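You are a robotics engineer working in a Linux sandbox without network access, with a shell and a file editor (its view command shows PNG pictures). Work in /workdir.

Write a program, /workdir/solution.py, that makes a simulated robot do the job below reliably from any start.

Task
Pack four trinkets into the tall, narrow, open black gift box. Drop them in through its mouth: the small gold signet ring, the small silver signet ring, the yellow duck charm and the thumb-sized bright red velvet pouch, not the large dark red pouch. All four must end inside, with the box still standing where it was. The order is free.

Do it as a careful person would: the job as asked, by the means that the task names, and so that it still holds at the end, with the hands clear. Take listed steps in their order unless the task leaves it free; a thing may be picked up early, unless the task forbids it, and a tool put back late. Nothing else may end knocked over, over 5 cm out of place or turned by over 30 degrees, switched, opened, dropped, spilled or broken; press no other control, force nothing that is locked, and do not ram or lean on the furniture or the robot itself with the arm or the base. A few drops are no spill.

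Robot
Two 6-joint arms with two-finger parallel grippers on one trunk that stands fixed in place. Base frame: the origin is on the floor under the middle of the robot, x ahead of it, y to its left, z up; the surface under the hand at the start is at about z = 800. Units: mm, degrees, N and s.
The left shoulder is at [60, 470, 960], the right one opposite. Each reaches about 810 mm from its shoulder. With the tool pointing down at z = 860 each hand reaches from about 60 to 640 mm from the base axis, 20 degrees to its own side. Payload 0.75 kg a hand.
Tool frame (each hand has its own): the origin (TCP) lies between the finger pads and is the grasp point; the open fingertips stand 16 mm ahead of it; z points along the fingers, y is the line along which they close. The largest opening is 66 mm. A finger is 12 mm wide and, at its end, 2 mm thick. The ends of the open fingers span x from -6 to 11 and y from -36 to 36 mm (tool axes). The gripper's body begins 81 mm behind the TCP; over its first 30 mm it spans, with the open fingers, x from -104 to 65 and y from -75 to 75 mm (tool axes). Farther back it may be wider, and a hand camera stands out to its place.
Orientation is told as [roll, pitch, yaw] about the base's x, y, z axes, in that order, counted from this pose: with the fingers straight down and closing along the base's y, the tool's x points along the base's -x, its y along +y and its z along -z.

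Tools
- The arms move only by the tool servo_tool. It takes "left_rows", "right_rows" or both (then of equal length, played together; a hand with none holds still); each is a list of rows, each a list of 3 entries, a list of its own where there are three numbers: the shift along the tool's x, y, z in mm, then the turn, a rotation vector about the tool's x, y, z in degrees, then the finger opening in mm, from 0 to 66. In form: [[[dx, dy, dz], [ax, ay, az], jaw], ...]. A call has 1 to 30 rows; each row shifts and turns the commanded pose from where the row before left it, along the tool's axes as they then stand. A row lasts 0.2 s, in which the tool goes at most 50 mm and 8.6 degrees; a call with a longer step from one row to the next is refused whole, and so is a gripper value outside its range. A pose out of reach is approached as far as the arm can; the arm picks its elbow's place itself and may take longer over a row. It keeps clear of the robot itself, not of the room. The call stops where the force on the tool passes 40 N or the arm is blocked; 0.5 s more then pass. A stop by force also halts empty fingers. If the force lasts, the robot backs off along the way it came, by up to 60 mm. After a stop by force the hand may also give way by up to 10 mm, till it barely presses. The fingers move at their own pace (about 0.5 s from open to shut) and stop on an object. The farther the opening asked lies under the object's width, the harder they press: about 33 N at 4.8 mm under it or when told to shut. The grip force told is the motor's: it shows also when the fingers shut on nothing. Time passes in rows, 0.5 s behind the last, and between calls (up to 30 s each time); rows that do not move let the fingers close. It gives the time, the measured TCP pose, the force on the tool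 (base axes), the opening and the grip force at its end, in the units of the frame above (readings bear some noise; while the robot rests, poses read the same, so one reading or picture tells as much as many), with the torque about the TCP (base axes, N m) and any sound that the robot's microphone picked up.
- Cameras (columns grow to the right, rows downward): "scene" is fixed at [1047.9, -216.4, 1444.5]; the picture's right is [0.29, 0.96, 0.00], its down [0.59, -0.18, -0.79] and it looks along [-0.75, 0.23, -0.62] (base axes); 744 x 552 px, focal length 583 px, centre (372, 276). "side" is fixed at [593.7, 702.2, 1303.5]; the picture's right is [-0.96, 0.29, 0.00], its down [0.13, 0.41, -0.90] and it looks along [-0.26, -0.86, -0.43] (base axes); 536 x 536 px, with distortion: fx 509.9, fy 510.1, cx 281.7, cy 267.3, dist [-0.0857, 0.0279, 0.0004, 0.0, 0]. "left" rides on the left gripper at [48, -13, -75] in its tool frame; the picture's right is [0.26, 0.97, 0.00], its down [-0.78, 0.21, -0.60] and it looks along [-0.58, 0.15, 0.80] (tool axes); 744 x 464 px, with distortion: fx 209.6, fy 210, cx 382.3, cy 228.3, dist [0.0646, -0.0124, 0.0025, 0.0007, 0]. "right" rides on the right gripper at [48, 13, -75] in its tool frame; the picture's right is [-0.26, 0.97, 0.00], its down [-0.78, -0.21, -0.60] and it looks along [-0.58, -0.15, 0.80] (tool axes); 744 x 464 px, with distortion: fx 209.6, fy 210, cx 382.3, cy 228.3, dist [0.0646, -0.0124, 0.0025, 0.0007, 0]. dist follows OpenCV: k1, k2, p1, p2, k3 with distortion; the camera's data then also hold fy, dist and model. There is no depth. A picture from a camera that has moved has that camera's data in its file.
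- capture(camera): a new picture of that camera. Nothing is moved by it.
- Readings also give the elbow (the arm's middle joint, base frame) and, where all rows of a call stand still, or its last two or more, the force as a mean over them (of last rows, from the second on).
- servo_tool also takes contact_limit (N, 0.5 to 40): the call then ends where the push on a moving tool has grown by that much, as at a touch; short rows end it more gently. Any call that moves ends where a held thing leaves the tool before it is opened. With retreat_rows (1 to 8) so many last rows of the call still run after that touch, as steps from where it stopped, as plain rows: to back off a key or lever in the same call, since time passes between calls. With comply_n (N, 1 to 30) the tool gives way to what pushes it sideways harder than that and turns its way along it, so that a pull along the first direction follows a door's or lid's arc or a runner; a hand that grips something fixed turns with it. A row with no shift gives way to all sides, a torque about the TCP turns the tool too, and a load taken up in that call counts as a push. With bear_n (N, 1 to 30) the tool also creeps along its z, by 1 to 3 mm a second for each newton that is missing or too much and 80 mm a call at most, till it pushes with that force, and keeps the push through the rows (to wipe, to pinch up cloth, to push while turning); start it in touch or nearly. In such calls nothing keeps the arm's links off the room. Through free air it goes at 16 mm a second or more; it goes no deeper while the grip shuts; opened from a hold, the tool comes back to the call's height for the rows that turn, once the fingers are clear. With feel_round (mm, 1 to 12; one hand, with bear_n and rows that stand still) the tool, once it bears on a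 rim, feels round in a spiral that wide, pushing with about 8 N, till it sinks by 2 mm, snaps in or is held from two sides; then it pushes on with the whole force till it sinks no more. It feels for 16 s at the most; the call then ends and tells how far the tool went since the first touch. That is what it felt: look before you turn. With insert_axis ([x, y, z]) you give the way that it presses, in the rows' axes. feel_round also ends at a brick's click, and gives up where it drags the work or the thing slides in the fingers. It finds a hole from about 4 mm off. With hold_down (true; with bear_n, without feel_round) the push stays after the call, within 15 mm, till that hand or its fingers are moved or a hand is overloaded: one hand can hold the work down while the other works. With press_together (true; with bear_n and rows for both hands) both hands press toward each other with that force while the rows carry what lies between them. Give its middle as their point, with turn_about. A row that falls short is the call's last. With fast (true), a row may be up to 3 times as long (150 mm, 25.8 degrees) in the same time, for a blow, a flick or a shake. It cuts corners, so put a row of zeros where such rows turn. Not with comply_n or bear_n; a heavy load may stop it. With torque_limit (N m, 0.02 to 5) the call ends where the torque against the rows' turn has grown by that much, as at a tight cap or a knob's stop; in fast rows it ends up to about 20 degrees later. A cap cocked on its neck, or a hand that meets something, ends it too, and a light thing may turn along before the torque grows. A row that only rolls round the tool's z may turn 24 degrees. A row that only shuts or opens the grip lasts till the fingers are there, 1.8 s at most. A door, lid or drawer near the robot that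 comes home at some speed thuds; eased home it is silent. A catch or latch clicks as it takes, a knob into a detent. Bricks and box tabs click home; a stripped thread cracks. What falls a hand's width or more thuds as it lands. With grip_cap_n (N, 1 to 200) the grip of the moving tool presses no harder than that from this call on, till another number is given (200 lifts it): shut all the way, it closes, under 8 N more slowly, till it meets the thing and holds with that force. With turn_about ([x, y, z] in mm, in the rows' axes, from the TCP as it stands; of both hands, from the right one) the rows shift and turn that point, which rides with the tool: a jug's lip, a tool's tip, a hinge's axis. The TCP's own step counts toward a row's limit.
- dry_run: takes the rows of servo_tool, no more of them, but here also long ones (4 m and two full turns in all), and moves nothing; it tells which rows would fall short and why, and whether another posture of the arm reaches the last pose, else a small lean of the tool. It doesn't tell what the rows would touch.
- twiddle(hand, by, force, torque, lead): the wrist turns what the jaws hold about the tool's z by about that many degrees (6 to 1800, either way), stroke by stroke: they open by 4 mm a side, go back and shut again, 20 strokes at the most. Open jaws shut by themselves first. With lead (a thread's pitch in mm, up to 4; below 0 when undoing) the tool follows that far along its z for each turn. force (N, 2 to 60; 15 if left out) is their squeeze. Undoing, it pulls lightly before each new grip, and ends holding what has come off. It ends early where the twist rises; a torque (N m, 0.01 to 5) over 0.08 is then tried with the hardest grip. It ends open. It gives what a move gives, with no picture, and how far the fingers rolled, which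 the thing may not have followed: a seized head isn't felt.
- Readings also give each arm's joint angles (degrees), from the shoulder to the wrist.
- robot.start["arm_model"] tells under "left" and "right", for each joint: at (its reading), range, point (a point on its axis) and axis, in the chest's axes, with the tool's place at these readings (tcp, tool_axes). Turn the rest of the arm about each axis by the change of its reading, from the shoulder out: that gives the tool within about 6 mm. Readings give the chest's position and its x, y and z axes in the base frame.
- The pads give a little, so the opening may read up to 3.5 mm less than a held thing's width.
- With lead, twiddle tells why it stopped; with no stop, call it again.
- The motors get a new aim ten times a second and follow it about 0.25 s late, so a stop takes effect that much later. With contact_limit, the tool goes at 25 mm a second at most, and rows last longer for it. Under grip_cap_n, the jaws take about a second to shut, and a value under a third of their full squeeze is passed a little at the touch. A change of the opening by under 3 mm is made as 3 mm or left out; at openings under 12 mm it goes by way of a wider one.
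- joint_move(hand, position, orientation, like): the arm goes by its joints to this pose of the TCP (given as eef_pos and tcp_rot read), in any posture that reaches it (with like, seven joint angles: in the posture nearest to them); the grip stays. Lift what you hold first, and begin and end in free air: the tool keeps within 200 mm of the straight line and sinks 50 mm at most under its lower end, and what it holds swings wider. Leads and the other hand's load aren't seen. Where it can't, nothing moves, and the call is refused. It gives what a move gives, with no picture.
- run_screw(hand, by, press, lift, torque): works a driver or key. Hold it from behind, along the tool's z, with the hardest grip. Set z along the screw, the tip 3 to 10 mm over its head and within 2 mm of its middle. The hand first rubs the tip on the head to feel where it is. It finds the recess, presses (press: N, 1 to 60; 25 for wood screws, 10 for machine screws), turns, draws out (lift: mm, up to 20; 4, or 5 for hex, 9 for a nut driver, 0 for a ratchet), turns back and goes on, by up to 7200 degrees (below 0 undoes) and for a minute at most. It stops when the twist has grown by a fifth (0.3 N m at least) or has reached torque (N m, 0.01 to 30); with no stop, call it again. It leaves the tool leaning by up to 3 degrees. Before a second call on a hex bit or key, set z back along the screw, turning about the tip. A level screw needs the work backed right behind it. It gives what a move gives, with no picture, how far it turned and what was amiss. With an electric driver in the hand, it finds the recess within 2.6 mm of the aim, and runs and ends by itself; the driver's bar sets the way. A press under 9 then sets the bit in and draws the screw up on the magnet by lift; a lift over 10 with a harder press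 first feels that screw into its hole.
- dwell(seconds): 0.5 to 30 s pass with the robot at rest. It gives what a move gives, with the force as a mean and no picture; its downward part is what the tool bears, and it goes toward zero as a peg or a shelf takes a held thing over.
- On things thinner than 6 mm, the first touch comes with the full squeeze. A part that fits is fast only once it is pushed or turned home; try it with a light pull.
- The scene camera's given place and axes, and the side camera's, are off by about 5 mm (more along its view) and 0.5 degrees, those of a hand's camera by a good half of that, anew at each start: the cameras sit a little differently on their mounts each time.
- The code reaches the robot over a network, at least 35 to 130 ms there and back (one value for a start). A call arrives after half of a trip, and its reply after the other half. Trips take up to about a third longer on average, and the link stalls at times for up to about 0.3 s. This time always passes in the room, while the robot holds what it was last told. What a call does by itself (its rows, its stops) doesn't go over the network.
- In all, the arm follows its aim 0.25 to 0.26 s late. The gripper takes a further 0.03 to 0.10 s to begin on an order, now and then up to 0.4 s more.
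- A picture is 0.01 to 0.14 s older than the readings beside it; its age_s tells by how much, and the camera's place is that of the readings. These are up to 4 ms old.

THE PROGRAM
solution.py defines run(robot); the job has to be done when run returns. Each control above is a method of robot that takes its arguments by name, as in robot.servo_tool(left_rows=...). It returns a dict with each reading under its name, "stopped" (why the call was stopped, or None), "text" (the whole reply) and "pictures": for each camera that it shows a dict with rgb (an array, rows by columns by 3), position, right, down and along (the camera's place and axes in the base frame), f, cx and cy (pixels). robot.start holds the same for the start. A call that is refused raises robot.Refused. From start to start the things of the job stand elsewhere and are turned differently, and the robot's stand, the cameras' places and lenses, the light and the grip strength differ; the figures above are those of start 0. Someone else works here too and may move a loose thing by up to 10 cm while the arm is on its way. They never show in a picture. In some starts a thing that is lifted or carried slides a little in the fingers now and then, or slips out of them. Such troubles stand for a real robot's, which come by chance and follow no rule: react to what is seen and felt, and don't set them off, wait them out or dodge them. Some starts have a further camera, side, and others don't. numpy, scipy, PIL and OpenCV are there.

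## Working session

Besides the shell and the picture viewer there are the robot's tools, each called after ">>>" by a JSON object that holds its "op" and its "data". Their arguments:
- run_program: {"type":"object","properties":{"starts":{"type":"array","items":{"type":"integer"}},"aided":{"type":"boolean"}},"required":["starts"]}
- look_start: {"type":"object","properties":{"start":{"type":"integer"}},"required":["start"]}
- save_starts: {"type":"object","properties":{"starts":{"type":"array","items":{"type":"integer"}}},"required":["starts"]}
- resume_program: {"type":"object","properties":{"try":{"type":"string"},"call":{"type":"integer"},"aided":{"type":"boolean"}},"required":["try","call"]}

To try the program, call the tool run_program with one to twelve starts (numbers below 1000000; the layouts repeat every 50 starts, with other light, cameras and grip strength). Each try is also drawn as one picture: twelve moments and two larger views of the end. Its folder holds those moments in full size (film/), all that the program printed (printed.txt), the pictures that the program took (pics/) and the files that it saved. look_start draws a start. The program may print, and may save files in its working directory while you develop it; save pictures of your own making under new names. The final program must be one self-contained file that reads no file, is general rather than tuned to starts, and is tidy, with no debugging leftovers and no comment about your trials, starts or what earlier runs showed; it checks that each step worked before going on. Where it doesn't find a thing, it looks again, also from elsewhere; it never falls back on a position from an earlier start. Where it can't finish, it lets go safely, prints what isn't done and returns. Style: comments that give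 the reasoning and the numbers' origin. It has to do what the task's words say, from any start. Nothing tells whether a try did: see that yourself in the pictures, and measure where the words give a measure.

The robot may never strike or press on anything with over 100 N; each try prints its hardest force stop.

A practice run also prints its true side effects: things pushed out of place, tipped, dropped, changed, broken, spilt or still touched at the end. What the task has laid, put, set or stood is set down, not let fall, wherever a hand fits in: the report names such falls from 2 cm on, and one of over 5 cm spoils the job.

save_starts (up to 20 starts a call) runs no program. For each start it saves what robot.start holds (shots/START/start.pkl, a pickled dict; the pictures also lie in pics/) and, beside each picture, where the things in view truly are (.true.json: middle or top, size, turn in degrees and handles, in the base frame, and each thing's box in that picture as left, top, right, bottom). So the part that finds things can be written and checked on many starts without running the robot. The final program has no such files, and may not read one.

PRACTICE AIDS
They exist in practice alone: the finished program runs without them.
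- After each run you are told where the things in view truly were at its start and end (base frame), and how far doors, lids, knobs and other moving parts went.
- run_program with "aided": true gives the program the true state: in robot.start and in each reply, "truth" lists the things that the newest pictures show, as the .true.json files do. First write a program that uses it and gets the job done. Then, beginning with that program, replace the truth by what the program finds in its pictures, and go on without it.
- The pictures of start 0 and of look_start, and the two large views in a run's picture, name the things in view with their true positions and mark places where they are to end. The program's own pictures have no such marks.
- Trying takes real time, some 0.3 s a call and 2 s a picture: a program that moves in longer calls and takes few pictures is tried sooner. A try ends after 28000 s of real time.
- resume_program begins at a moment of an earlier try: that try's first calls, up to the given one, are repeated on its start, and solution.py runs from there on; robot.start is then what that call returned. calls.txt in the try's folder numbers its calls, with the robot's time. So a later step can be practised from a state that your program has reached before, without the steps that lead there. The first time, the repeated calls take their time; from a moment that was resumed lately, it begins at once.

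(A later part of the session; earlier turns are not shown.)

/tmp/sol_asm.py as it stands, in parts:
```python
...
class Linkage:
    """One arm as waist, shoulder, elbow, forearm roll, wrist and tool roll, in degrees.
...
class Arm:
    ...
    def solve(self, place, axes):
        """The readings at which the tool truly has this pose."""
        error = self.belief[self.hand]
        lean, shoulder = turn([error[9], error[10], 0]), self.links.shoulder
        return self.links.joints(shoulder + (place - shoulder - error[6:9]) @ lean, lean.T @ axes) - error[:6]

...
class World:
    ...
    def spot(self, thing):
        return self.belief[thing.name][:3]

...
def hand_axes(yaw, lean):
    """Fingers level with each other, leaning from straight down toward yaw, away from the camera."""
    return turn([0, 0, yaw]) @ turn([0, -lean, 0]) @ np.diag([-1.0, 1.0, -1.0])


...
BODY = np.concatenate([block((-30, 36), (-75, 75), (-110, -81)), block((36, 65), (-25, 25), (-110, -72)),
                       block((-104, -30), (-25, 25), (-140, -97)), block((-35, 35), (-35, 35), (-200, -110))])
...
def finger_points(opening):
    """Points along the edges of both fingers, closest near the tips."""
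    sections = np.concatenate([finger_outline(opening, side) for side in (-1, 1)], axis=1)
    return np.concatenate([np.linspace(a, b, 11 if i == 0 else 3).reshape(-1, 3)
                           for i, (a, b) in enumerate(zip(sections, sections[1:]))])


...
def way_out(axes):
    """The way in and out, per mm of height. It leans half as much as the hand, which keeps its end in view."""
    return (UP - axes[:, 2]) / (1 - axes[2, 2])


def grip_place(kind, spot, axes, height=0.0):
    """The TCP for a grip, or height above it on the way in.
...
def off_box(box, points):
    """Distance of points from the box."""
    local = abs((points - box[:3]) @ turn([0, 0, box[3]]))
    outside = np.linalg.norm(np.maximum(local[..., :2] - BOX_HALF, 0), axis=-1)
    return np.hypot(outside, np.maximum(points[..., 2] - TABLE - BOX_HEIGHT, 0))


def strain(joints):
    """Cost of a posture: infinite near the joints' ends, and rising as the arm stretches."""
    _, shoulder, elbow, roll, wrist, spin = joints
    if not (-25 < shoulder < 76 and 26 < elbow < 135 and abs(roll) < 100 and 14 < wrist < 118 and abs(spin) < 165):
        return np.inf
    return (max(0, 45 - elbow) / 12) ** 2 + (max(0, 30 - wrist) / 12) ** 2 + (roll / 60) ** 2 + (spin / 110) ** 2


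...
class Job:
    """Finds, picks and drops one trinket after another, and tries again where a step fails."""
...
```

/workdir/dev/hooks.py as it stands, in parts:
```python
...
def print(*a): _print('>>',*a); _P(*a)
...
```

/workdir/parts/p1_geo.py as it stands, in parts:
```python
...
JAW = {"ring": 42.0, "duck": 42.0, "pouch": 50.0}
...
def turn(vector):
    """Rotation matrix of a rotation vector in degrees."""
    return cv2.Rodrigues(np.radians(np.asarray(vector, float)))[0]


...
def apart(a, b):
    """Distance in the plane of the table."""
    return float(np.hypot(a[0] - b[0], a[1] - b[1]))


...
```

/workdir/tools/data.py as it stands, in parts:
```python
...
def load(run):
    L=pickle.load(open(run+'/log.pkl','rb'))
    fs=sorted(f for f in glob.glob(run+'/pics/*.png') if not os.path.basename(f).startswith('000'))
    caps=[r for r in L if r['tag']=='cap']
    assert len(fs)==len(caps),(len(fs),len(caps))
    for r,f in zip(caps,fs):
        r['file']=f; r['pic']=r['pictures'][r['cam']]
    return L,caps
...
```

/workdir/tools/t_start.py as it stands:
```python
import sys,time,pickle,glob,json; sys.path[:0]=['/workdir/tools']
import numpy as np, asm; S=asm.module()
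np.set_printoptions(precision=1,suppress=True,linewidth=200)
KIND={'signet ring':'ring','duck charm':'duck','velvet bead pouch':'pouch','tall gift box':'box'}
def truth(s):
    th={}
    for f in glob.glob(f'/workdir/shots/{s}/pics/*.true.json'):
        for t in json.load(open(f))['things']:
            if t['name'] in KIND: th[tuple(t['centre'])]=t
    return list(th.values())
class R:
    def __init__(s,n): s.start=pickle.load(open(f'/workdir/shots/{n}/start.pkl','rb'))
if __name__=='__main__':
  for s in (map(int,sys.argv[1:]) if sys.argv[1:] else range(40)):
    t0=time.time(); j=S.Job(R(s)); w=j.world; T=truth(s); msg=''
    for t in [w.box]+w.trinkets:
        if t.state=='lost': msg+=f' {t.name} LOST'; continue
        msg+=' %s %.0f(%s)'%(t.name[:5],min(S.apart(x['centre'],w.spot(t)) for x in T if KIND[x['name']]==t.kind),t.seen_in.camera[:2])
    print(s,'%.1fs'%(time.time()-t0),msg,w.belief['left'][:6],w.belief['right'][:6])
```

```bash
cd /workdir; cat tools/t_plan.py; cat tools/data.py; cat dev/hooks.py; python3 - <<'E'
import pickle
s=pickle.load(open('shots/0/start.pkl','rb'))
import numpy as np
for k,v in s['arm_model']['left'].items(): print(k,v)
E
```

```text
import sys; sys.path[:0]=['/workdir/tools']
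from t_start import *
def yl(ax): return '%.0f/%.0f'%(np.degrees(np.arctan2(-ax[0,1],ax[1,1])),np.degrees(np.arcsin(-ax[2,0])))
for s in (map(int,sys.argv[1:]) if sys.argv[1:] else range(40)):
    j=S.Job(R(s)); w=j.world; msg=''
    for t in w.trinkets:
        if t.state=='lost': msg+=' | LOST'; continue
        try: arm,ax,direct=j.choose(t)
        except S.Setback as e: msg+=f' | {t.kind} NONE'; continue
        sp=w.spot(t); c,_=S.plan_grip(arm,t.kind,sp,j.box,w.clutter(sp,w.latest.values())); c2,a2=S.plan_drop(arm,j.box,(sp-S.grip_place(t.kind,sp,ax))@ax,ax)
        msg+=f' | {t.kind[0]} {arm.hand[0]} {c:.1f} {yl(ax)} > {c2:.1f} {yl(a2) if a2 is not None else ""}'+('' if direct else ' RELAY')
    print(s,msg)
import sys,pickle,glob,json,os; sys.path.insert(0,'/workdir/tools')
from kin import *
np.set_printoptions(precision=2,suppress=True,linewidth=200)
def load(run):
    L=pickle.load(open(run+'/log.pkl','rb'))
    fs=sorted(f for f in glob.glob(run+'/pics/*.png') if not os.path.basename(f).startswith('000'))
    caps=[r for r in L if r['tag']=='cap']
    assert len(fs)==len(caps),(len(fs),len(caps))
    for r,f in zip(caps,fs):
        r['file']=f; r['pic']=r['pictures'][r['cam']]
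    return L,caps
def proj(pic,P):
    R=np.array([pic['right'],pic['down'],pic['along']]); X=(np.atleast_2d(P)-pic['position'])@R.T
    K=np.array([[pic['f'],0,pic['cx']],[0,pic.get('fy',pic['f']),pic['cy']],[0,0,1]])
    return cv2.projectPoints(X,np.zeros(3),np.zeros(3),K,np.array(pic.get('dist',np.zeros(5)),float))[0][:,0]


# ======== development hooks (not part of the final file)
import pickle as _pk, time as _time
np.set_printoptions(precision=1, suppress=True, linewidth=220)
_KIND={'signet ring':'ring','duck charm':'duck','velvet bead pouch':'pouch','tall gift box':'box'}
_LOG=[]; _EV=[]; _N=[0]
_TXT=[]; _P=print
def _print(*a): _TXT.append(' '.join(map(str,a)))
def print(*a): _print('>>',*a); _P(*a)
class _Spy:
    def __init__(s, robot): s._r=robot; s.start=robot.start; s.Refused=robot.Refused; s.truth=robot.start.get('truth')
    def __getattr__(s, name):
        f=getattr(s._r,name)
        def call(**k):
            r=f(**k); _N[0]+=1
            e={a:b for a,b in r.items() if a!='pictures'}
            e['pictures']={c:{a:b for a,b in p.items() if a!='rgb'} for c,p in (r.get('pictures') or {}).items()}
            _LOG.append((name,k,e))
            if r.get('truth'): s.truth=r['truth']
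            if name!='capture':
                extra=[l for l in r['text'].split('\n') if not l.startswith(('left','right','chest','clock','truth'))]
                if r.get('stopped') or extra: print('   !!',_N[0],name,r.get('stopped'),extra)
            return r
        return call
_look=World.look
def _look2(w,camera,picture=None):
    _EV.append(('look',_N[0],camera,{h:(a.jaw,a.opening) for h,a in w.arms.items()},{t.name:t.state for t in w.trinkets},w.robot.truth))
    t0=_time.process_time(); v=_look(w,camera,picture); s=''
    for t in [w.box]+w.trinkets:
        if t.seen_in is v:
            s+=f' {t.name.replace(" ring","")}{w.belief[t.name][:2]}'
            tr=[x for x in (w.robot.truth or []) if _KIND.get(x['name'])==t.kind]
            if tr: s+='e%.1f'%min(apart(x['centre'],w.spot(t)) for x in tr)
    _print(f' look {_N[0]:3d} {camera:5s} {_time.process_time()-t0:.1f}s',s)
    return v
World.look=_look2
_go=Arm.go
def _go2(a,place,axes,*r,**k):
    q0=a.joints.copy(); ok=_go(a,place,axes,*r,**k); _EV.append(('go',_N[0],a.hand,q0,a.joints.copy(),a.aim.copy(),a.way.copy(),ok)); p,R=a.pose(); e=_LOG[-1][2]
    _print(f' go   {_N[0]:3d} {a.hand:5s} to',place,'err',p-place,'tip %.1f'%((PAD@R.T)[:,2].min()+p[2]-800),'q',a.joints.round(),'sag',a.sag,'F',np.round(e[a.hand+'_wrist_force']),'op',a.opening)
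    return ok
Arm.go=_go2
_sj=Arm.set_jaw
def _sj2(a,j):
    _sj(a,j); e=_LOG[-1][2]; p,R=a.pose(); _print(f' jaw  {_N[0]:3d} {a.hand} {j:.1f} ->',a.opening,e[a.hand+'_gripper_force'],'at',p,'t',e['clock'])
Arm.set_jaw=_sj2
_pg=plan_grip
def plan_grip(arm,kind,*r,**k):
    t0=_time.process_time(); c,ax=_pg(arm,kind,*r,**k)
    _print(f' plan_grip {arm.hand} {kind} cost {c:.1f}', '' if ax is None else 'yaw %.0f lean %.0f'%(np.degrees(np.arctan2(-ax[0,1],ax[1,1])),np.degrees(np.arcsin(-ax[2,0]))),f'{_time.process_time()-t0:.1f}s'); return c,ax
_pd=plan_drop
def plan_drop(arm,*r,**k):
    c,ax=_pd(arm,*r,**k)
    _print(f' plan_drop {arm.hand} cost {c:.1f}', '' if ax is None else 'yaw %.0f lean %.0f'%(np.degrees(np.arctan2(-ax[0,1],ax[1,1])),np.degrees(np.arcsin(-ax[2,0])))); return c,ax
_run=run
def run(robot):
    try: _run(_Spy(robot))
    finally:
        open('trace.txt','w').write('\n'.join(_TXT))
        st={a:b for a,b in robot.start.items()}
        _pk.dump((st,_LOG,_EV),open('log.pkl','wb'))
if 'noside' in _FAULTS:
    _init=_Spy.__init__
    def _init2(s,robot):
        _init(s,robot); s.start=dict(robot.start); s.start['pictures']={c:p for c,p in robot.start['pictures'].items() if c!='side'}
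    _Spy.__init__=_init2
if 'relay' in _FAULTS:
    _deliver=Job.deliver; _ways=Job.ways_to_box; _RELAYED=set(); _NOW=[None]
    def _deliver2(j,t): _NOW[0]=t; _deliver(j,t)
    def _ways2(j,arm,load,gr):
        d,r=_ways(j,arm,load,gr); t=_NOW[0]
        if t.state=='held' and t.name not in _RELAYED and r<np.inf: _RELAYED.add(t.name); return np.inf,r
        return d,r
    Job.deliver,Job.ways_to_box=_deliver2,_ways2
if 'slip' in _FAULTS:
    _drop=Job.drop; _SLIPPED=set()
    def _drop2(j,t):
        if t.name not in _SLIPPED:
            _SLIPPED.add(t.name); a=t.arm; p,R=a.pose(); f=np.random.default_rng(int(abs(p[0])*1000)).uniform(0,1.0)
            ax=plan_drop(a,j.box,t.load,t.gripped)[1]; q=drop_place(j.box,t.load,ax,OVER_RIM)
            a.go(p+f*(q-p),R@turn(f*turn_between(R,ax))); a.set_jaw(40); a.set_jaw(0)
            raise Setback(f'INJECTED slip of {t.name} {apart(a.pose()[0],j.box):.0f} from box')
        _drop(j,t)
    Job.drop=_drop2
at [59.63, 9.29, 0.01, 67.09, -0.04, 104.29, 59.52]
range [[-175.0, 175.0], [-104.0, 70.0], [0.0, 0.0], [2.0, 178.0], [-175.0, 175.0], [-105.0, 126.0], [-175.0, 175.0]]
point [[60.0, 470.0, -48.0], [60.0, 470.0, 0.0], [60.0, 470.0, 0.0], [114.2, 377.5, 286.4], [212.5, 209.8, 333.5], [261.6, 125.9, 357.1], [261.0, 127.0, 252.3]]
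axis [[0.0, 0.0, -1.0], [0.8628, 0.5055, 0.0], [0.0, 0.0, 0.0], [0.8628, 0.5055, 0.0], [-0.4913, 0.8386, -0.2354], [0.8627, 0.5057, 0.0008], [0.0053, -0.0105, 0.9999]]
slides [False, False, False, False, False, False, False]
tcp [260.6, 128.0, 157.3]
tool_axes [[-1.0, 0.001, 0.0045], [0.001, 0.9999, 0.0105], [-0.0045, 0.0105, -0.9999]]
```

>>> {"op": "save_starts", "data": {"starts": [40,41,42,43,44,45,46,47,48,49]}}

```text
shots/40: start.pkl, pics/000_scene.true.json, pics/000_right.true.json, pics/000_left.true.json, pics/000_side.true.json
shots/41: start.pkl, pics/000_scene.true.json, pics/000_right.true.json, pics/000_left.true.json, pics/000_side.true.json
shots/42: start.pkl, pics/000_scene.true.json, pics/000_right.true.json, pics/000_left.true.json, pics/000_side.true.json
shots/43: start.pkl, pics/000_scene.true.json, pics/000_right.true.json, pics/000_left.true.json, pics/000_side.true.json
shots/44: start.pkl, pics/000_scene.true.json, pics/000_right.true.json, pics/000_left.true.json, pics/000_side.true.json
shots/45: start.pkl, pics/000_scene.true.json, pics/000_right.true.json, pics/000_left.true.json, pics/000_side.true.json
shots/46: start.pkl, pics/000_scene.true.json, pics/000_right.true.json, pics/000_left.true.json, pics/000_side.true.json
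shots/47: start.pkl, pics/000_scene.true.json, pics/000_right.true.json, pics/000_left.true.json, pics/000_side.true.json
shots/48: start.pkl, pics/000_scene.true.json, pics/000_right.true.json, pics/000_left.true.json, pics/000_side.true.json
shots/49: start.pkl, pics/000_scene.true.json, pics/000_right.true.json, pics/000_left.true.json, pics/000_side.true.json
```

```bash
cd /workdir; cat tools/t_start.py; cat > tools/t_44.py <<'E'
import sys; sys.path[:0]=['/workdir/tools']
from t_start import *
np.set_printoptions(precision=1,suppress=True,linewidth=200)
j=S.Job(R(44)); w=j.world; t=w.trinkets[2]; sp=w.spot(t); print(sp,j.box)
hand=np.concatenate([S.finger_points(S.JAW['duck']),S.BODY]); nf=len(hand)-len(S.BODY)
for arm in j.arms:
    out=[]
    for yaw in range(-180,180,5):
        for lean in range(-45,76,3):
            axes=S.hand_axes(yaw,lean)
            q=arm.solve(S.grip_place('duck',sp,axes),axes); qh=arm.solve(S.grip_place('duck',sp,axes,S.HOVER),axes)
            if q[2]<3 or abs(q[3])>170 or q[4]>124: continue
            places=np.array([S.grip_place('duck',sp,axes,h) for h in (0,25,50)]); pts=places[:,None]+hand@axes.T
            d=S.off_box(j.box,pts)
            out.append((d.min(),d[:,:nf].min(),pts[0,nf:,2].min()-800,yaw,lean,q,qh,S.strain(q),S.strain(qh)))
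    out.sort(key=lambda o:-o[0])
    print(arm.hand,len(out))
    for o in out[:12]: print('  room %.1f fing %.1f above %.0f yaw %d lean %d'%o[:5],o[5],o[6],'%.1f %.1f'%o[7:])
    print('  feasible strain')
    for o in [o for o in out if o[7]<np.inf and o[8]<np.inf][:8]: print('  room %.1f fing %.1f above %.0f yaw %d lean %d'%o[:5],o[5],o[6],'%.1f %.1f'%o[7:])
E
python3 tools/t_44.py
```

```text
import sys,time,pickle,glob,json; sys.path[:0]=['/workdir/tools']
import numpy as np, asm; S=asm.module()
np.set_printoptions(precision=1,suppress=True,linewidth=200)
KIND={'signet ring':'ring','duck charm':'duck','velvet bead pouch':'pouch','tall gift box':'box'}
def truth(s):
    th={}
    for f in glob.glob(f'/workdir/shots/{s}/pics/*.true.json'):
        for t in json.load(open(f))['things']:
            if t['name'] in KIND: th[tuple(t['centre'])]=t
    return list(th.values())
class R:
    def __init__(s,n): s.start=pickle.load(open(f'/workdir/shots/{n}/start.pkl','rb'))
if __name__=='__main__':
  for s in (map(int,sys.argv[1:]) if sys.argv[1:] else range(40)):
    t0=time.time(); j=S.Job(R(s)); w=j.world; T=truth(s); msg=''
    for t in [w.box]+w.trinkets:
        if t.state=='lost': msg+=f' {t.name} LOST'; continue
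        msg+=' %s %.0f(%s)'%(t.name[:5],min(S.apart(x['centre'],w.spot(t)) for x in T if KIND[x['name']]==t.kind),t.seen_in.camera[:2])
    print(s,'%.1fs'%(time.time()-t0),msg,w.belief['left'][:6],w.belief['right'][:6])
[546.9   3.9 808.2] [470.3   3.5 800.1  85.1]
left 554
  room 8.5 fing 8.5 above -30 yaw -100 lean 75 [-27.2  88.9  22.  -81.6  68.8 106.6] [-16.   64.2  42.1 -77.5  80.2 104. ] inf 2.6
  room 8.0 fing 8.0 above -26 yaw -100 lean 72 [-27.5  87.7  22.6 -78.3  67.9 104.7] [-16.9  63.8  41.  -74.4  79.  101.8] inf 2.5
  room 7.4 fing 7.4 above -21 yaw -100 lean 69 [-27.9  86.6  22.8 -74.9  67.1 102.5] [-17.9  63.5  39.6 -71.2  78.1  99.2] inf 2.4
  room 7.1 fing 7.1 above -16 yaw -100 lean 66 [-28.3  85.7  22.7 -71.3  66.5 100. ] [-18.9  63.3  37.9 -67.9  77.5  96.4] inf 2.4
  room 6.2 fing 6.2 above -11 yaw -100 lean 63 [-28.7  85.   22.1 -67.6  66.1  97.2] [-20.   63.4  35.9 -64.5  77.1  93.5] inf 2.5
  room 5.3 fing 5.3 above -30 yaw -95 lean 75 [-27.8  82.9  34.5 -86.5  63.  113.1] [-16.5  57.7  54.6 -80.3  73.9 109. ] inf 2.8
  room 5.3 fing 5.3 above -26 yaw -95 lean 72 [-28.1  81.9  34.8 -83.   61.7 110.7] [-17.4  57.4  53.3 -77.1  72.5 106.3] inf 2.6
  room 5.2 fing 5.2 above -21 yaw -95 lean 69 [-28.4  80.9  34.7 -79.4  60.6 107.9] [-18.4  57.1  51.8 -73.7  71.3 103.3] inf 2.4
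  room 4.6 fing 4.6 above -5 yaw -100 lean 60 [-29.3  84.6  20.9 -63.8  66.   94.2] [-21.1  63.6  33.5 -61.   77.1  90.4] inf 2.6
  room 4.1 fing 4.1 above 0 yaw -100 lean 57 [-29.8  84.4  19.5 -59.9  66.2  91. ] [-22.1  64.1  30.7 -57.5  77.4  87.1] inf 3.0
  room 3.5 fing 3.5 above -16 yaw -95 lean 66 [-28.9  80.   34.4 -75.5  59.7 104.8] [-19.4  56.9  50.1 -70.2  70.4 100. ] inf 2.2
  room 3.4 fing 3.4 above -30 yaw -90 lean 75 [-28.6  78.9  43.3 -91.9  57.8 118.4] [-17.2  52.5  64.6 -84.   68.  113.2] inf 3.0
  feasible strain
  room 0.4 fing 0.4 above -11 yaw -90 lean 63 [-30.   75.4  41.9 -75.5  52.8 104.6] [-21.3  51.8  57.6 -69.   62.9  98.6] 2.6 2.1
  room 0.0 fing 0.0 above 9 yaw -180 lean -45 [-53.7  73.1  36.4  46.4  51.6 102.7] [-59.   53.4  44.9  42.5  63.2 107.7] 2.0 1.5
  room 0.0 fing 0.0 above 17 yaw -180 lean -42 [-53.1  73.7  33.7  41.5  53.5 107.4] [-57.9  54.9  40.7  38.2  65.5 112. ] 2.3 1.6
  room 0.0 fing 0.0 above 25 yaw -180 lean -39 [-52.5  74.6  30.4  36.7  55.9 111.8] [-56.8  56.8  35.9  34.2  68.4 116. ] 2.9 2.0
  room 0.0 fing 0.0 above 28 yaw -90 lean 42 [-33.8  75.9  28.5 -41.6  57.3  73.4] [-28.9  57.8  34.8 -39.   69.6  69.1] 2.8 1.5
  room 0.0 fing 0.0 above 22 yaw -90 lean 45 [-33.2  75.1  31.6 -46.3  55.3  77.8] [-27.8  56.1  39.4 -43.1  67.1  73.1] 2.3 1.2
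  room 0.0 fing 0.0 above 17 yaw -90 lean 48 [-32.7  74.7  34.1 -51.1  53.8  82.2] [-26.8  54.8  43.2 -47.3  65.2  77.2] 2.1 1.1
  room 0.0 fing 0.0 above 11 yaw -90 lean 51 [-32.1  74.5  36.1 -56.   52.8  86.6] [-25.7  53.8  46.6 -51.6  63.8  81.4] 2.0 1.3
right 511
  room 12.3 fing 12.3 above -30 yaw 100 lean 75 [  27.7   90.2   18.2   83.1   68.7 -102.1] [  16.5   64.3   40.8   79.6   79.9 -100.9] inf 2.7
  room 11.6 fing 11.6 above -26 yaw 100 lean 72 [  28.    89.    18.8   79.8   67.9 -100.3] [ 17.4  64.   39.6  76.5  78.8 -98.6] inf 2.6
  room 10.9 fing 10.9 above -21 yaw 100 lean 69 [ 28.3  87.9  19.   76.3  67.3 -98. ] [ 18.4  63.8  38.   73.2  77.9 -96. ] inf 2.6
  room 10.3 fing 10.3 above -16 yaw 100 lean 66 [ 28.7  87.   18.7  72.7  66.8 -95.4] [ 19.4  63.7  36.2  69.9  77.4 -93.1] inf 2.6
  room 9.1 fing 9.1 above -11 yaw 100 lean 63 [ 29.2  86.5  17.9  68.9  66.6 -92.5] [ 20.4  63.8  34.   66.4  77.1 -90.1] inf 2.7
  room 8.2 fing 8.2 above -30 yaw 95 lean 75 [  28.3   83.6   32.1   88.2   62.7 -109.4] [  17.    57.8   53.5   82.5   73.5 -106.1] inf 2.8
  room 8.0 fing 8.0 above -26 yaw 95 lean 72 [  28.6   82.5   32.3   84.7   61.5 -106.9] [  17.9   57.5   52.2   79.2   72.2 -103.3] inf 2.6
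  room 7.7 fing 7.7 above -5 yaw 100 lean 60 [ 29.7  86.3  16.4  65.   66.7 -89.3] [ 21.5  64.2  31.4  62.9  77.2 -86.8] inf 3.0
  room 7.6 fing 7.6 above -21 yaw 95 lean 69 [  28.9   81.5   32.2   80.9   60.5 -104. ] [  18.9   57.2   50.6   75.8   71.  -100.2] inf 2.4
  room 7.1 fing 7.1 above 0 yaw 100 lean 57 [ 30.2  86.3  14.4  61.   67.2 -85.9] [ 22.6  64.8  28.4  59.3  77.6 -83.5] inf 3.5
  room 6.5 fing 6.5 above 6 yaw 100 lean 54 [ 30.8  86.9  11.5  56.9  68.3 -82.2] [ 23.7  65.8  24.7  55.7  78.6 -80. ] inf inf
  room 6.0 fing 6.0 above -16 yaw 95 lean 66 [  29.3   80.7   31.8   77.    59.7 -100.9] [ 20.   57.1  48.7  72.2  70.1 -96.8] inf 2.2
  feasible strain
  room 1.9 fing 1.9 above -11 yaw 90 lean 63 [  30.5   75.9   39.7   76.9   52.7 -100.7] [ 21.9  52.   56.3  70.9  62.7 -95.4] 2.7 2.1
  room 1.6 fing 1.6 above -5 yaw 90 lean 60 [ 31.   75.5  38.5  72.1  52.3 -96.3] [ 23.   52.3  53.8  66.6  62.3 -91.1] 2.5 1.9
  room 1.2 fing 1.2 above 0 yaw 90 lean 57 [ 31.5  75.3  37.1  67.2  52.2 -91.8] [ 24.1  52.7  51.1  62.1  62.4 -86.7] 2.4 1.7
  room 0.9 fing 0.9 above 6 yaw 90 lean 54 [ 32.   75.2  35.4  62.2  52.5 -87.1] [ 25.1  53.4  48.1  57.7  63.  -82.3] 2.3 1.5
  room 0.8 fing 0.8 above -30 yaw 85 lean 75 [  30.1   76.    48.4   99.8   52.7 -120. ] [  18.9   47.9   72.2   90.9   61.9 -114.4] 4.0 3.4
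  room 0.7 fing 0.7 above 11 yaw 90 lean 51 [ 32.6  75.3  33.3  57.1  53.3 -82.5] [ 26.2  54.3  44.8  53.2  64.  -77.9] 2.4 1.3
  room 0.5 fing 0.5 above 17 yaw 90 lean 48 [ 33.1  75.6  31.1  52.2  54.5 -78. ] [ 27.2  55.3  41.2  48.9  65.5 -73.7] 2.6 1.2
  room 0.1 fing 0.1 above 9 yaw -90 lean -45 [ 33.3  75.8  29.9  48.1  55.6 105.2] [ 28.   56.3  38.7  45.1  67.  109.4] 3.1 1.8
```

```bash
cd /workdir; nproc; cat > tools/t_lay.py <<'E'
import sys; sys.path[:0]=['/workdir/tools']
from t_start import *
rows={k:[] for k in ('ring','duck','pouch','box')}
for s in range(50):
    T=truth(s); b=[t for t in T if KIND[t['name']]=='box'][0]
    for t in T:
        k=KIND[t['name']]; c=np.array(t['centre'],float)
        rows[k].append([*c[:2],S.apart(c,b['centre']),s])
for k,v in rows.items():
    v=np.array(v); print(k,len(v),'min',v.min(0)[:3],'max',v.max(0)[:3],'mean',v.mean(0)[:3],'nearest',[(int(r[3]),int(r[2])) for r in v[np.argsort(v[:,2])[:8]]])
print(T[0])
for t in T: print(t)
E
python3 tools/t_lay.py
```

```text
2
ring 100 min [ 225. -263.   72.] max [551.  299.  332.8] mean [379.8  -0.  171.4] nearest [(12, 72), (31, 73), (17, 75), (25, 79), (23, 79), (41, 80), (13, 84), (6, 85)]
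duck 50 min [466.   5.  76.] max [683.  270.  311.9] mean [574.4 129.5 204.8] nearest [(44, 76), (43, 81), (19, 94), (15, 109), (48, 110), (46, 111), (9, 120), (26, 132)]
pouch 50 min [ 464. -287.   85.] max [661.   27.  391.5] mean [ 559.4 -143.7  199.2] nearest [(18, 85), (48, 97), (1, 103), (10, 104), (37, 113), (24, 115), (30, 117), (41, 119)]
box 50 min [ 307. -163.    0.] max [544. 160.   0.] mean [436.5  -6.1   0. ] nearest [(0, 0), (1, 0), (2, 0), (3, 0), (4, 0), (5, 0), (6, 0), (7, 0)]
{'name': 'signet ring', 'centre': [368.0, 103.0, 803.0], 'size': [24.0, 22.0, 6.0], 'yaw': -3.0, 'tilt': 0, 'foot_top_z': [800.0, 806.0], 'box': [368, 164, 381, 177]}
{'name': 'signet ring', 'centre': [368.0, 103.0, 803.0], 'size': [24.0, 22.0, 6.0], 'yaw': -3.0, 'tilt': 0, 'foot_top_z': [800.0, 806.0], 'box': [368, 164, 381, 177]}
{'name': 'tall gift box', 'centre': [524.0, -101.0, 838.0], 'size': [60.0, 60.0, 75.0], 'yaw': -98.0, 'tilt': 0, 'foot_top_z': [800.0, 875.0]}
{'name': 'signet ring', 'centre': [345.0, -112.0, 803.0], 'size': [24.0, 22.0, 6.0], 'yaw': 108.0, 'tilt': 0, 'foot_top_z': [800.0, 806.0], 'box': [232, 114, 250, 130]}
{'name': 'duck charm', 'centre': [656.0, 148.0, 817.0], 'size': [19.0, 16.0, 34.0], 'yaw': 61.0, 'tilt': 0, 'foot_top_z': [800.0, 834.0], 'box': [362, 276, 370, 288]}
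{'name': 'velvet bead pouch', 'centre': [615.0, -237.0, 818.0], 'size': [27.0, 23.0, 37.0], 'yaw': -7.0, 'tilt': 0, 'foot_top_z': [800.0, 837.0]}
```

```bash
cd /workdir; cat > tools/t_mc.py <<'E'
import sys; sys.path[:0]=['/workdir/tools']
from t_start import *
rng=np.random.default_rng(0)
L=[]
for s in range(50):
    T=truth(s); L.append({k:[np.r_[t['centre'][:2],t['yaw']] for t in T if KIND[t['name']]==k] for k in ('ring','duck','pouch','box')})
st=R(0).start; links=[S.Linkage(st,h) for h in S.HANDS]
def ik(l,P,A):
    w=P-l.hand*A[:,:,2]-l.shoulder; lev=np.hypot(w[:,0],w[:,1]); b=((w*w).sum(1)-l.upper**2-l.fore**2)/(2*l.upper*l.fore)
    e=np.arccos(np.clip(b,-1,1)); sh=np.arctan2(lev,w[:,2])-np.arctan2(l.fore*np.sin(e),l.upper+l.fore*np.cos(e)); wa=np.arctan2(w[:,1],w[:,0])
    F=S.Rotation.from_euler('ZY',np.c_[wa,sh+e]).as_matrix(); r=F.transpose(0,2,1)@A
    return np.degrees([wa,sh,e,np.arctan2(r[:,1,2],r[:,0,2]),np.arccos(np.clip(r[:,2,2],-1,1)),np.arctan2(r[:,2,1],-r[:,2,0])]).T
def ok(q,sh,el): return (q[:,1]>-25)&(q[:,1]<sh)&(q[:,2]>el)&(q[:,2]<135)&(abs(q[:,3])<100)&(q[:,4]>14)&(q[:,4]<118)&(abs(q[:,5])<165)
def table(kind,rolls,step=10):
    A=np.array([S.hand_axes(y,l)@S.turn([r,0,0]) for y in range(-180,180,step) for l in range(-45,60,4) for r in rolls])
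    return A,np.array([S.grip_place(kind,np.zeros(3),a) for a in A]),np.array([S.way_out(a) for a in A])
def room(tab,jaw,spot,box,sh,el):
    A,G,W=tab; hand=np.concatenate([S.finger_points(jaw),S.BODY]); best=-1; P=G+[spot[0],spot[1],0]
    good=np.zeros(len(A),bool)
    for l in links: good|=ok(ik(l,P,A),sh,el)&ok(ik(l,P+150*W,A),sh,el)
    good&=(P[:,2]+(A[:,2]@S.BODY.T).min(1)>808)
    if not good.any(): return -1
    if S.apart(spot,box)>220: return 50
    idx=np.flatnonzero(good); pts=np.einsum('nij,kj->nki',A[idx],hand).astype(np.float32); r=np.full(len(idx),99.)
    for h in (0,25,50): r=np.minimum(r,S.off_box(box,pts+(P[idx]+h*W[idx])[:,None]).min(1))
    return r.max()
NARROW={'ring':32,'duck':30,'pouch':38}
if __name__=='__main__':
  for kind in ('duck','pouch','ring'):
    t0,t1=table(kind,[0]),table(kind,[0] if kind=='ring' else [-24,-12,0,12,24])
    for mode in ('fresh','moved'):
        res=[]
        while len(res)<400:
            a=L[rng.integers(50)]; b=a if mode=='moved' else L[rng.integers(50)]
            box=np.r_[a['box'][0][:2],800,a['box'][0][2]]; sp=b[kind][rng.integers(len(b[kind]))][:2].copy()
            if mode=='moved': an=rng.uniform(0,7); sp+=rng.uniform(30,100)*np.array([np.cos(an),np.sin(an)])
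            if S.apart(sp,box)<(72 if mode=='fresh' else 60): continue
            r0=room(t0,S.JAW[kind],sp,box,76,26)
            if r0>15: res.append([r0]*4); continue
            res.append([r0,room(t0,NARROW[kind],sp,box,76,26),room(t0,NARROW[kind],sp,box,79,15),room(t1,NARROW[kind],sp,box,79,15)])
            if r0<5: print('   ',kind,mode,sp,box,np.round(res[-1],1))
        res=np.array(res); print(kind,mode,'room<5:',(res<5).mean(0)*100,'room<10:',(res<10).mean(0)*100,'unreachable',(res<0).mean(0)*100,flush=True)
E
time python3 tools/t_mc.py
```

```text
    duck fresh [593.  76.] [488. 122. 800. 130.] [ 2.1  2.1  6.5 13.3]
    duck fresh [591.  98.] [514.  94. 800. -84.] [ 2.  8.  8. 17.]
duck fresh room<5: [0.5 0.2 0.  0. ] room<10: [1.5 0.8 0.5 0. ] unreachable [0. 0. 0. 0.]
    duck moved [730.1 143.3] [ 524. -101.  800.  -98.] [-1 -1 50 50]
    duck moved [610.7  21.1] [493.  51. 800.  25.] [0.  0.  4.8 7.2]
    duck moved [741.8 152.4] [544.   3. 800.  64.] [-1 -1 -1 -1]
    duck moved [715.4 124.3] [ 428.   37.  800. -160.] [-1 -1 50 50]
    duck moved [728.6 147.5] [544.   3. 800.  64.] [-1 -1 50 50]
    duck moved [697.4  79.2] [ 428.   37.  800. -160.] [-1 -1 50 50]
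    duck moved [687.4  53.4] [544.   3. 800.  64.] [-1 -1 -1 -1]
    duck moved [547.4  71. ] [ 499.   28.  800. -160.] [ 4.8  8.9  8.9 19.5]
    duck moved [717. 127.] [544.   3. 800.  64.] [-1.  -1.  97.3 97.3]
    duck moved [663.9  41.8] [432.  -9. 800.  78.] [-1 -1 50 50]
    duck moved [664.6  38.9] [405.  30. 800. -58.] [-1 -1 50 50]
    duck moved [734.6 110.9] [544.   3. 800.  64.] [-1 -1 -1 -1]
    duck moved [727.5  91.4] [544.   3. 800.  64.] [-1 -1 -1 -1]
    duck moved [673.1  16.9] [405.  30. 800. -58.] [-1 -1 -1 -1]
    duck moved [764.8  98.4] [544.   3. 800.  64.] [-1 -1 -1 -1]
duck moved room<5: [3.8 3.5 1.8 1.5] room<10: [4.  4.  2.2 1.8] unreachable [3.2 3.2 1.5 1.5]
    pouch fresh [567. -47.] [ 489.  -74.  800. -113.] [ 2.7  6.5  6.5 10.6]
pouch fresh room<5: [0.2 0.  0.  0. ] room<10: [0.5 0.2 0.2 0. ] unreachable [0. 0. 0. 0.]
    pouch moved [667.2 -37.2] [ 420.   40.  800. -139.] [-1 -1 50 50]
    pouch moved [709.  -61.8] [ 469.   33.  800. -142.] [-1 -1 -1 -1]
    pouch moved [699.5  11.4] [ 420.   40.  800. -139.] [-1 -1 -1 -1]
    pouch moved [694.7 -69.2] [ 469.   33.  800. -142.] [-1 -1 50 50]
    pouch moved [671.  -39.9] [ 420.   40.  800. -139.] [-1 -1 50 50]
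    pouch moved [697.2 -45.8] [ 420.   40.  800. -139.] [-1 -1 -1 -1]
    pouch moved [657.   17.9] [ 420.   40.  800. -139.] [-1 -1 50 50]
    pouch moved [707.8 -97.7] [ 511.   25.  800. -172.] [-1 -1 50 50]
    pouch moved [727.6 -75.7] [ 469.   33.  800. -142.] [-1 -1 -1 -1]
    pouch moved [700.8 -87.3] [ 511.   25.  800. -172.] [-1 -1 50 50]
    pouch moved [733.9 -63.7] [434.   0. 800.  57.] [-1 -1 -1 -1]
pouch moved room<5: [2.8 2.8 1.2 1.2] room<10: [3.8 2.8 1.2 1.2] unreachable [2.8 2.8 1.2 1.2]
ring fresh room<5: [0. 0. 0. 0.] room<10: [0. 0. 0. 0.] unreachable [0. 0. 0. 0.]
ring moved room<5: [0. 0. 0. 0.] room<10: [0. 0. 0. 0.] unreachable [0. 0. 0. 0.]
real	2m0.873s
user	3m38.641s
sys	0m3.605s
```

```bash
cd /workdir; cat > tools/t_44b.py <<'E'
import sys; sys.path[:0]=['/workdir/tools']
from t_mc import *
for name,sp,box in (('44',[544,5],[468,5,800,-4]),('43',[562,89],[511,25,800,-172]),('a',[593,76],[488,122,800,130]),('b',[591,98],[514,94,800,-84]),('c',[610.7,21],[493,51,800,25]),('d',[547.4,71],[499,28,800,-160])):
    box=np.array(box,float)
    for rolls,step in (([0],10),([0],5),([-12,0,12],10),([-24,-12,0,12,24],10)):
        t=table('duck',rolls,step)
        print(name,rolls,step,[round(float(room(t,j,sp,box,sh,el)),1) for j,sh,el in ((42,76,26),(30,76,26),(42,79,15),(30,79,15),(30,80,8))])
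E
python3 tools/t_44b.py; python3 - <<'E'
import pickle,glob,numpy as np
np.set_printoptions(precision=1,suppress=True,linewidth=200)
Q=[]
for f in glob.glob('/workdir/runs/01*/log.pkl'):
    st,L,EV=pickle.load(open(f,'rb'))
    for e in EV:
        if e[0]=='go': Q.append(np.r_[e[4],e[5]-e[4]])
Q=np.array(Q); print(len(Q)); print(Q[np.argsort(-Q[:,1])[:10]]); print(Q[np.argsort(Q[:,2])[:10]])
E
```

```text
44 [0] 10 [0.0, 5.8, 0.0, 5.8, 5.8]
44 [0] 5 [0.0, 5.8, 0.0, 5.8, 8.4]
44 [-12, 0, 12] 10 [0.4, 5.8, 5.1, 11.0, 11.0]
44 [-24, -12, 0, 12, 24] 10 [9.1, 8.4, 11.9, 11.0, 11.0]
43 [0] 10 [25.0, 25.2, 26.0, 26.2, 26.2]
43 [0] 5 [25.0, 25.2, 26.0, 26.2, 26.2]
43 [-12, 0, 12] 10 [29.5, 29.0, 33.3, 31.6, 31.6]
43 [-24, -12, 0, 12, 24] 10 [36.5, 34.5, 36.5, 34.5, 34.5]
a [0] 10 [2.1, 2.1, 6.5, 6.5, 6.5]
a [0] 5 [2.1, 2.1, 6.9, 6.9, 6.9]
a [-12, 0, 12] 10 [3.8, 3.8, 8.4, 8.4, 8.4]
a [-24, -12, 0, 12, 24] 10 [7.7, 7.7, 13.3, 13.3, 13.3]
b [0] 10 [2.0, 8.0, 2.0, 8.0, 8.0]
b [0] 5 [2.0, 8.0, 4.6, 10.5, 10.5]
b [-12, 0, 12] 10 [3.7, 8.8, 9.4, 15.3, 15.7]
b [-24, -12, 0, 12, 24] 10 [12.9, 12.9, 17.5, 17.0, 17.0]
c [0] 10 [0.0, 0.0, 5.0, 5.0, 17.4]
c [0] 5 [0.0, 0.0, 11.2, 11.2, 17.4]
c [-12, 0, 12] 10 [0.0, 0.0, 7.3, 7.3, 17.4]
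c [-24, -12, 0, 12, 24] 10 [0.2, 0.2, 7.3, 7.3, 17.4]
d [0] 10 [4.8, 8.8, 4.8, 8.8, 8.8]
d [0] 5 [4.8, 8.8, 6.0, 10.0, 10.0]
d [-12, 0, 12] 10 [9.5, 11.6, 10.7, 11.6, 11.6]
d [-24, -12, 0, 12, 24] 10 [20.6, 19.5, 20.6, 19.5, 19.8]
6795
[[ 48.3  75.9  32.2   2.8  22.4  -2.5   0.1   0.   -1.4   0.3   0.1   0.1]
 [ 48.3  75.3  33.3   2.9  22.4  -2.5   0.1   0.   -1.6   0.3   0.1   0.1]
 [ 48.2  75.2  33.4   2.3  22.1  -1.9   0.1  -1.3  -2.2   0.4   0.8  -0.3]
 [ 48.1  75.   33.7   3.6  22.4  -2.9   0.2  -1.8  -1.7  -0.9   0.6   0.7]
 [ 48.2  74.8  33.8   3.4  22.4  -2.8   0.1  -0.1  -1.3  -0.1   0.1   0.1]
 [ 48.1  74.2  34.8   3.7  22.1  -2.9   0.2  -1.6  -2.   -0.9   0.7   0.7]
 [ 48.1  73.7  35.5   3.7  21.9  -3.    0.2  -1.7  -1.9  -0.9   0.8   0.8]
 [ 48.3  73.6  35.5   2.2  21.7  -1.6   0.1   0.1  -1.7   0.5   0.5  -0.3]
 [ 37.   73.5  29.9  47.2  60.  -78.8  -0.   -0.3  -1.1   0.4   0.2   0.1]
 [ 36.8  73.2  31.5  45.   60.2 101.7   0.1  -0.3  -1.2   0.1   0.1   0.1]]
[[-50.5  57.1  25.3  -8.7  93.6  70.2   0.2  -3.4   0.7  -0.2  -0.4   0. ]
 [ 30.9  57.2  25.6   0.9 101.8  -3.5   0.1  -3.4   0.1  -0.2  -0.4  -0.3]
 [-25.2  57.9  25.7 -15.7 107.4 -45.7   0.3  -0.6  -0.2  -0.5  -0.3   0.2]
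 [-52.1  60.4  25.7   1.8  67.4  -4.3  -0.2  -2.9  -1.3  -0.1   0.2  -0.1]
 [ 30.3  57.7  25.8   0.2  86.1   1.4   0.1  -0.7  -0.3   0.1   0.    0.1]
 [ 50.9  61.4  25.9  -1.7  57.5   1.5   0.2  -1.1   0.4  -0.   -0.6  -0. ]
 [-50.1  57.3  25.9   3.1  95.5  11.2   0.2  -3.   -0.5  -0.1   0.2   0.1]
 [-56.9  57.7  25.9  -1.   84.2   4.5   0.1  -1.4  -0.7  -0.1   0.2   0.1]
 [-54.5  58.2  26.    0.3  97.1  -5.5  -0.1  -0.5  -0.5  -0.    0.   -0. ]
 [-24.5  57.   26.4  -1.1  87.3   1.6   0.1  -1.2   0.6  -0.2  -0.3   0.1]]
```

```bash
cd /workdir; cat tools/ed.py; grep -n "JAW\|plan_grip\|finger_points\|ORIENTATIONS" parts/*.py
```

```text
def sub(p,*pairs):
    p='/workdir/'+p; s=open(p).read()
    for a,b in pairs:
        assert s.count(a)==1,(p,a,s.count(a)); s=s.replace(a,b)
    open(p,'w').write(s)
parts/p1_geo.py:47:JAW = {"ring": 42.0, "duck": 42.0, "pouch": 50.0}
parts/p7_plan.py:23:ORIENTATIONS = [(lean, hand_axes(yaw, lean)) for yaw in range(-180, 180, 10) for lean in range(-45, 60, 4)]
parts/p7_plan.py:26:def finger_points(opening):
parts/p7_plan.py:90:def plan_grip(arm, kind, spot, box, clutter, across=lambda axes: 0.0):
parts/p7_plan.py:92:    hand = np.concatenate([finger_points(JAW[kind]), BODY])
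parts/p7_plan.py:105:                     for lean, axes in ORIENTATIONS], crowding)
parts/p7_plan.py:128:                     for lean, axes in ORIENTATIONS if lean > 0], overhead)
parts/p8_job.py:135:            cost, axes = plan_grip(arm, thing.kind, spot, self.box, clutter)
parts/p8_job.py:189:        arm.jaw = JAW[kind]
parts/p8_job.py:194:        _, axes = plan_grip(arm, kind, spot, self.box, world.clutter(spot, views),
parts/p8_job.py:211:            arm.set_jaw(JAW[kind])
parts/p8_job.py:285:            cost, axes = plan_grip(arm, thing.kind, spot, self.box, clutter,
parts/p8_job.py:287:            if cost + plan_grip(self.other(arm), thing.kind, spot, self.box, clutter)[0] < RELAY_COST:
parts/p8_job.py:304:        arm.set_jaw(JAW[thing.kind])
```

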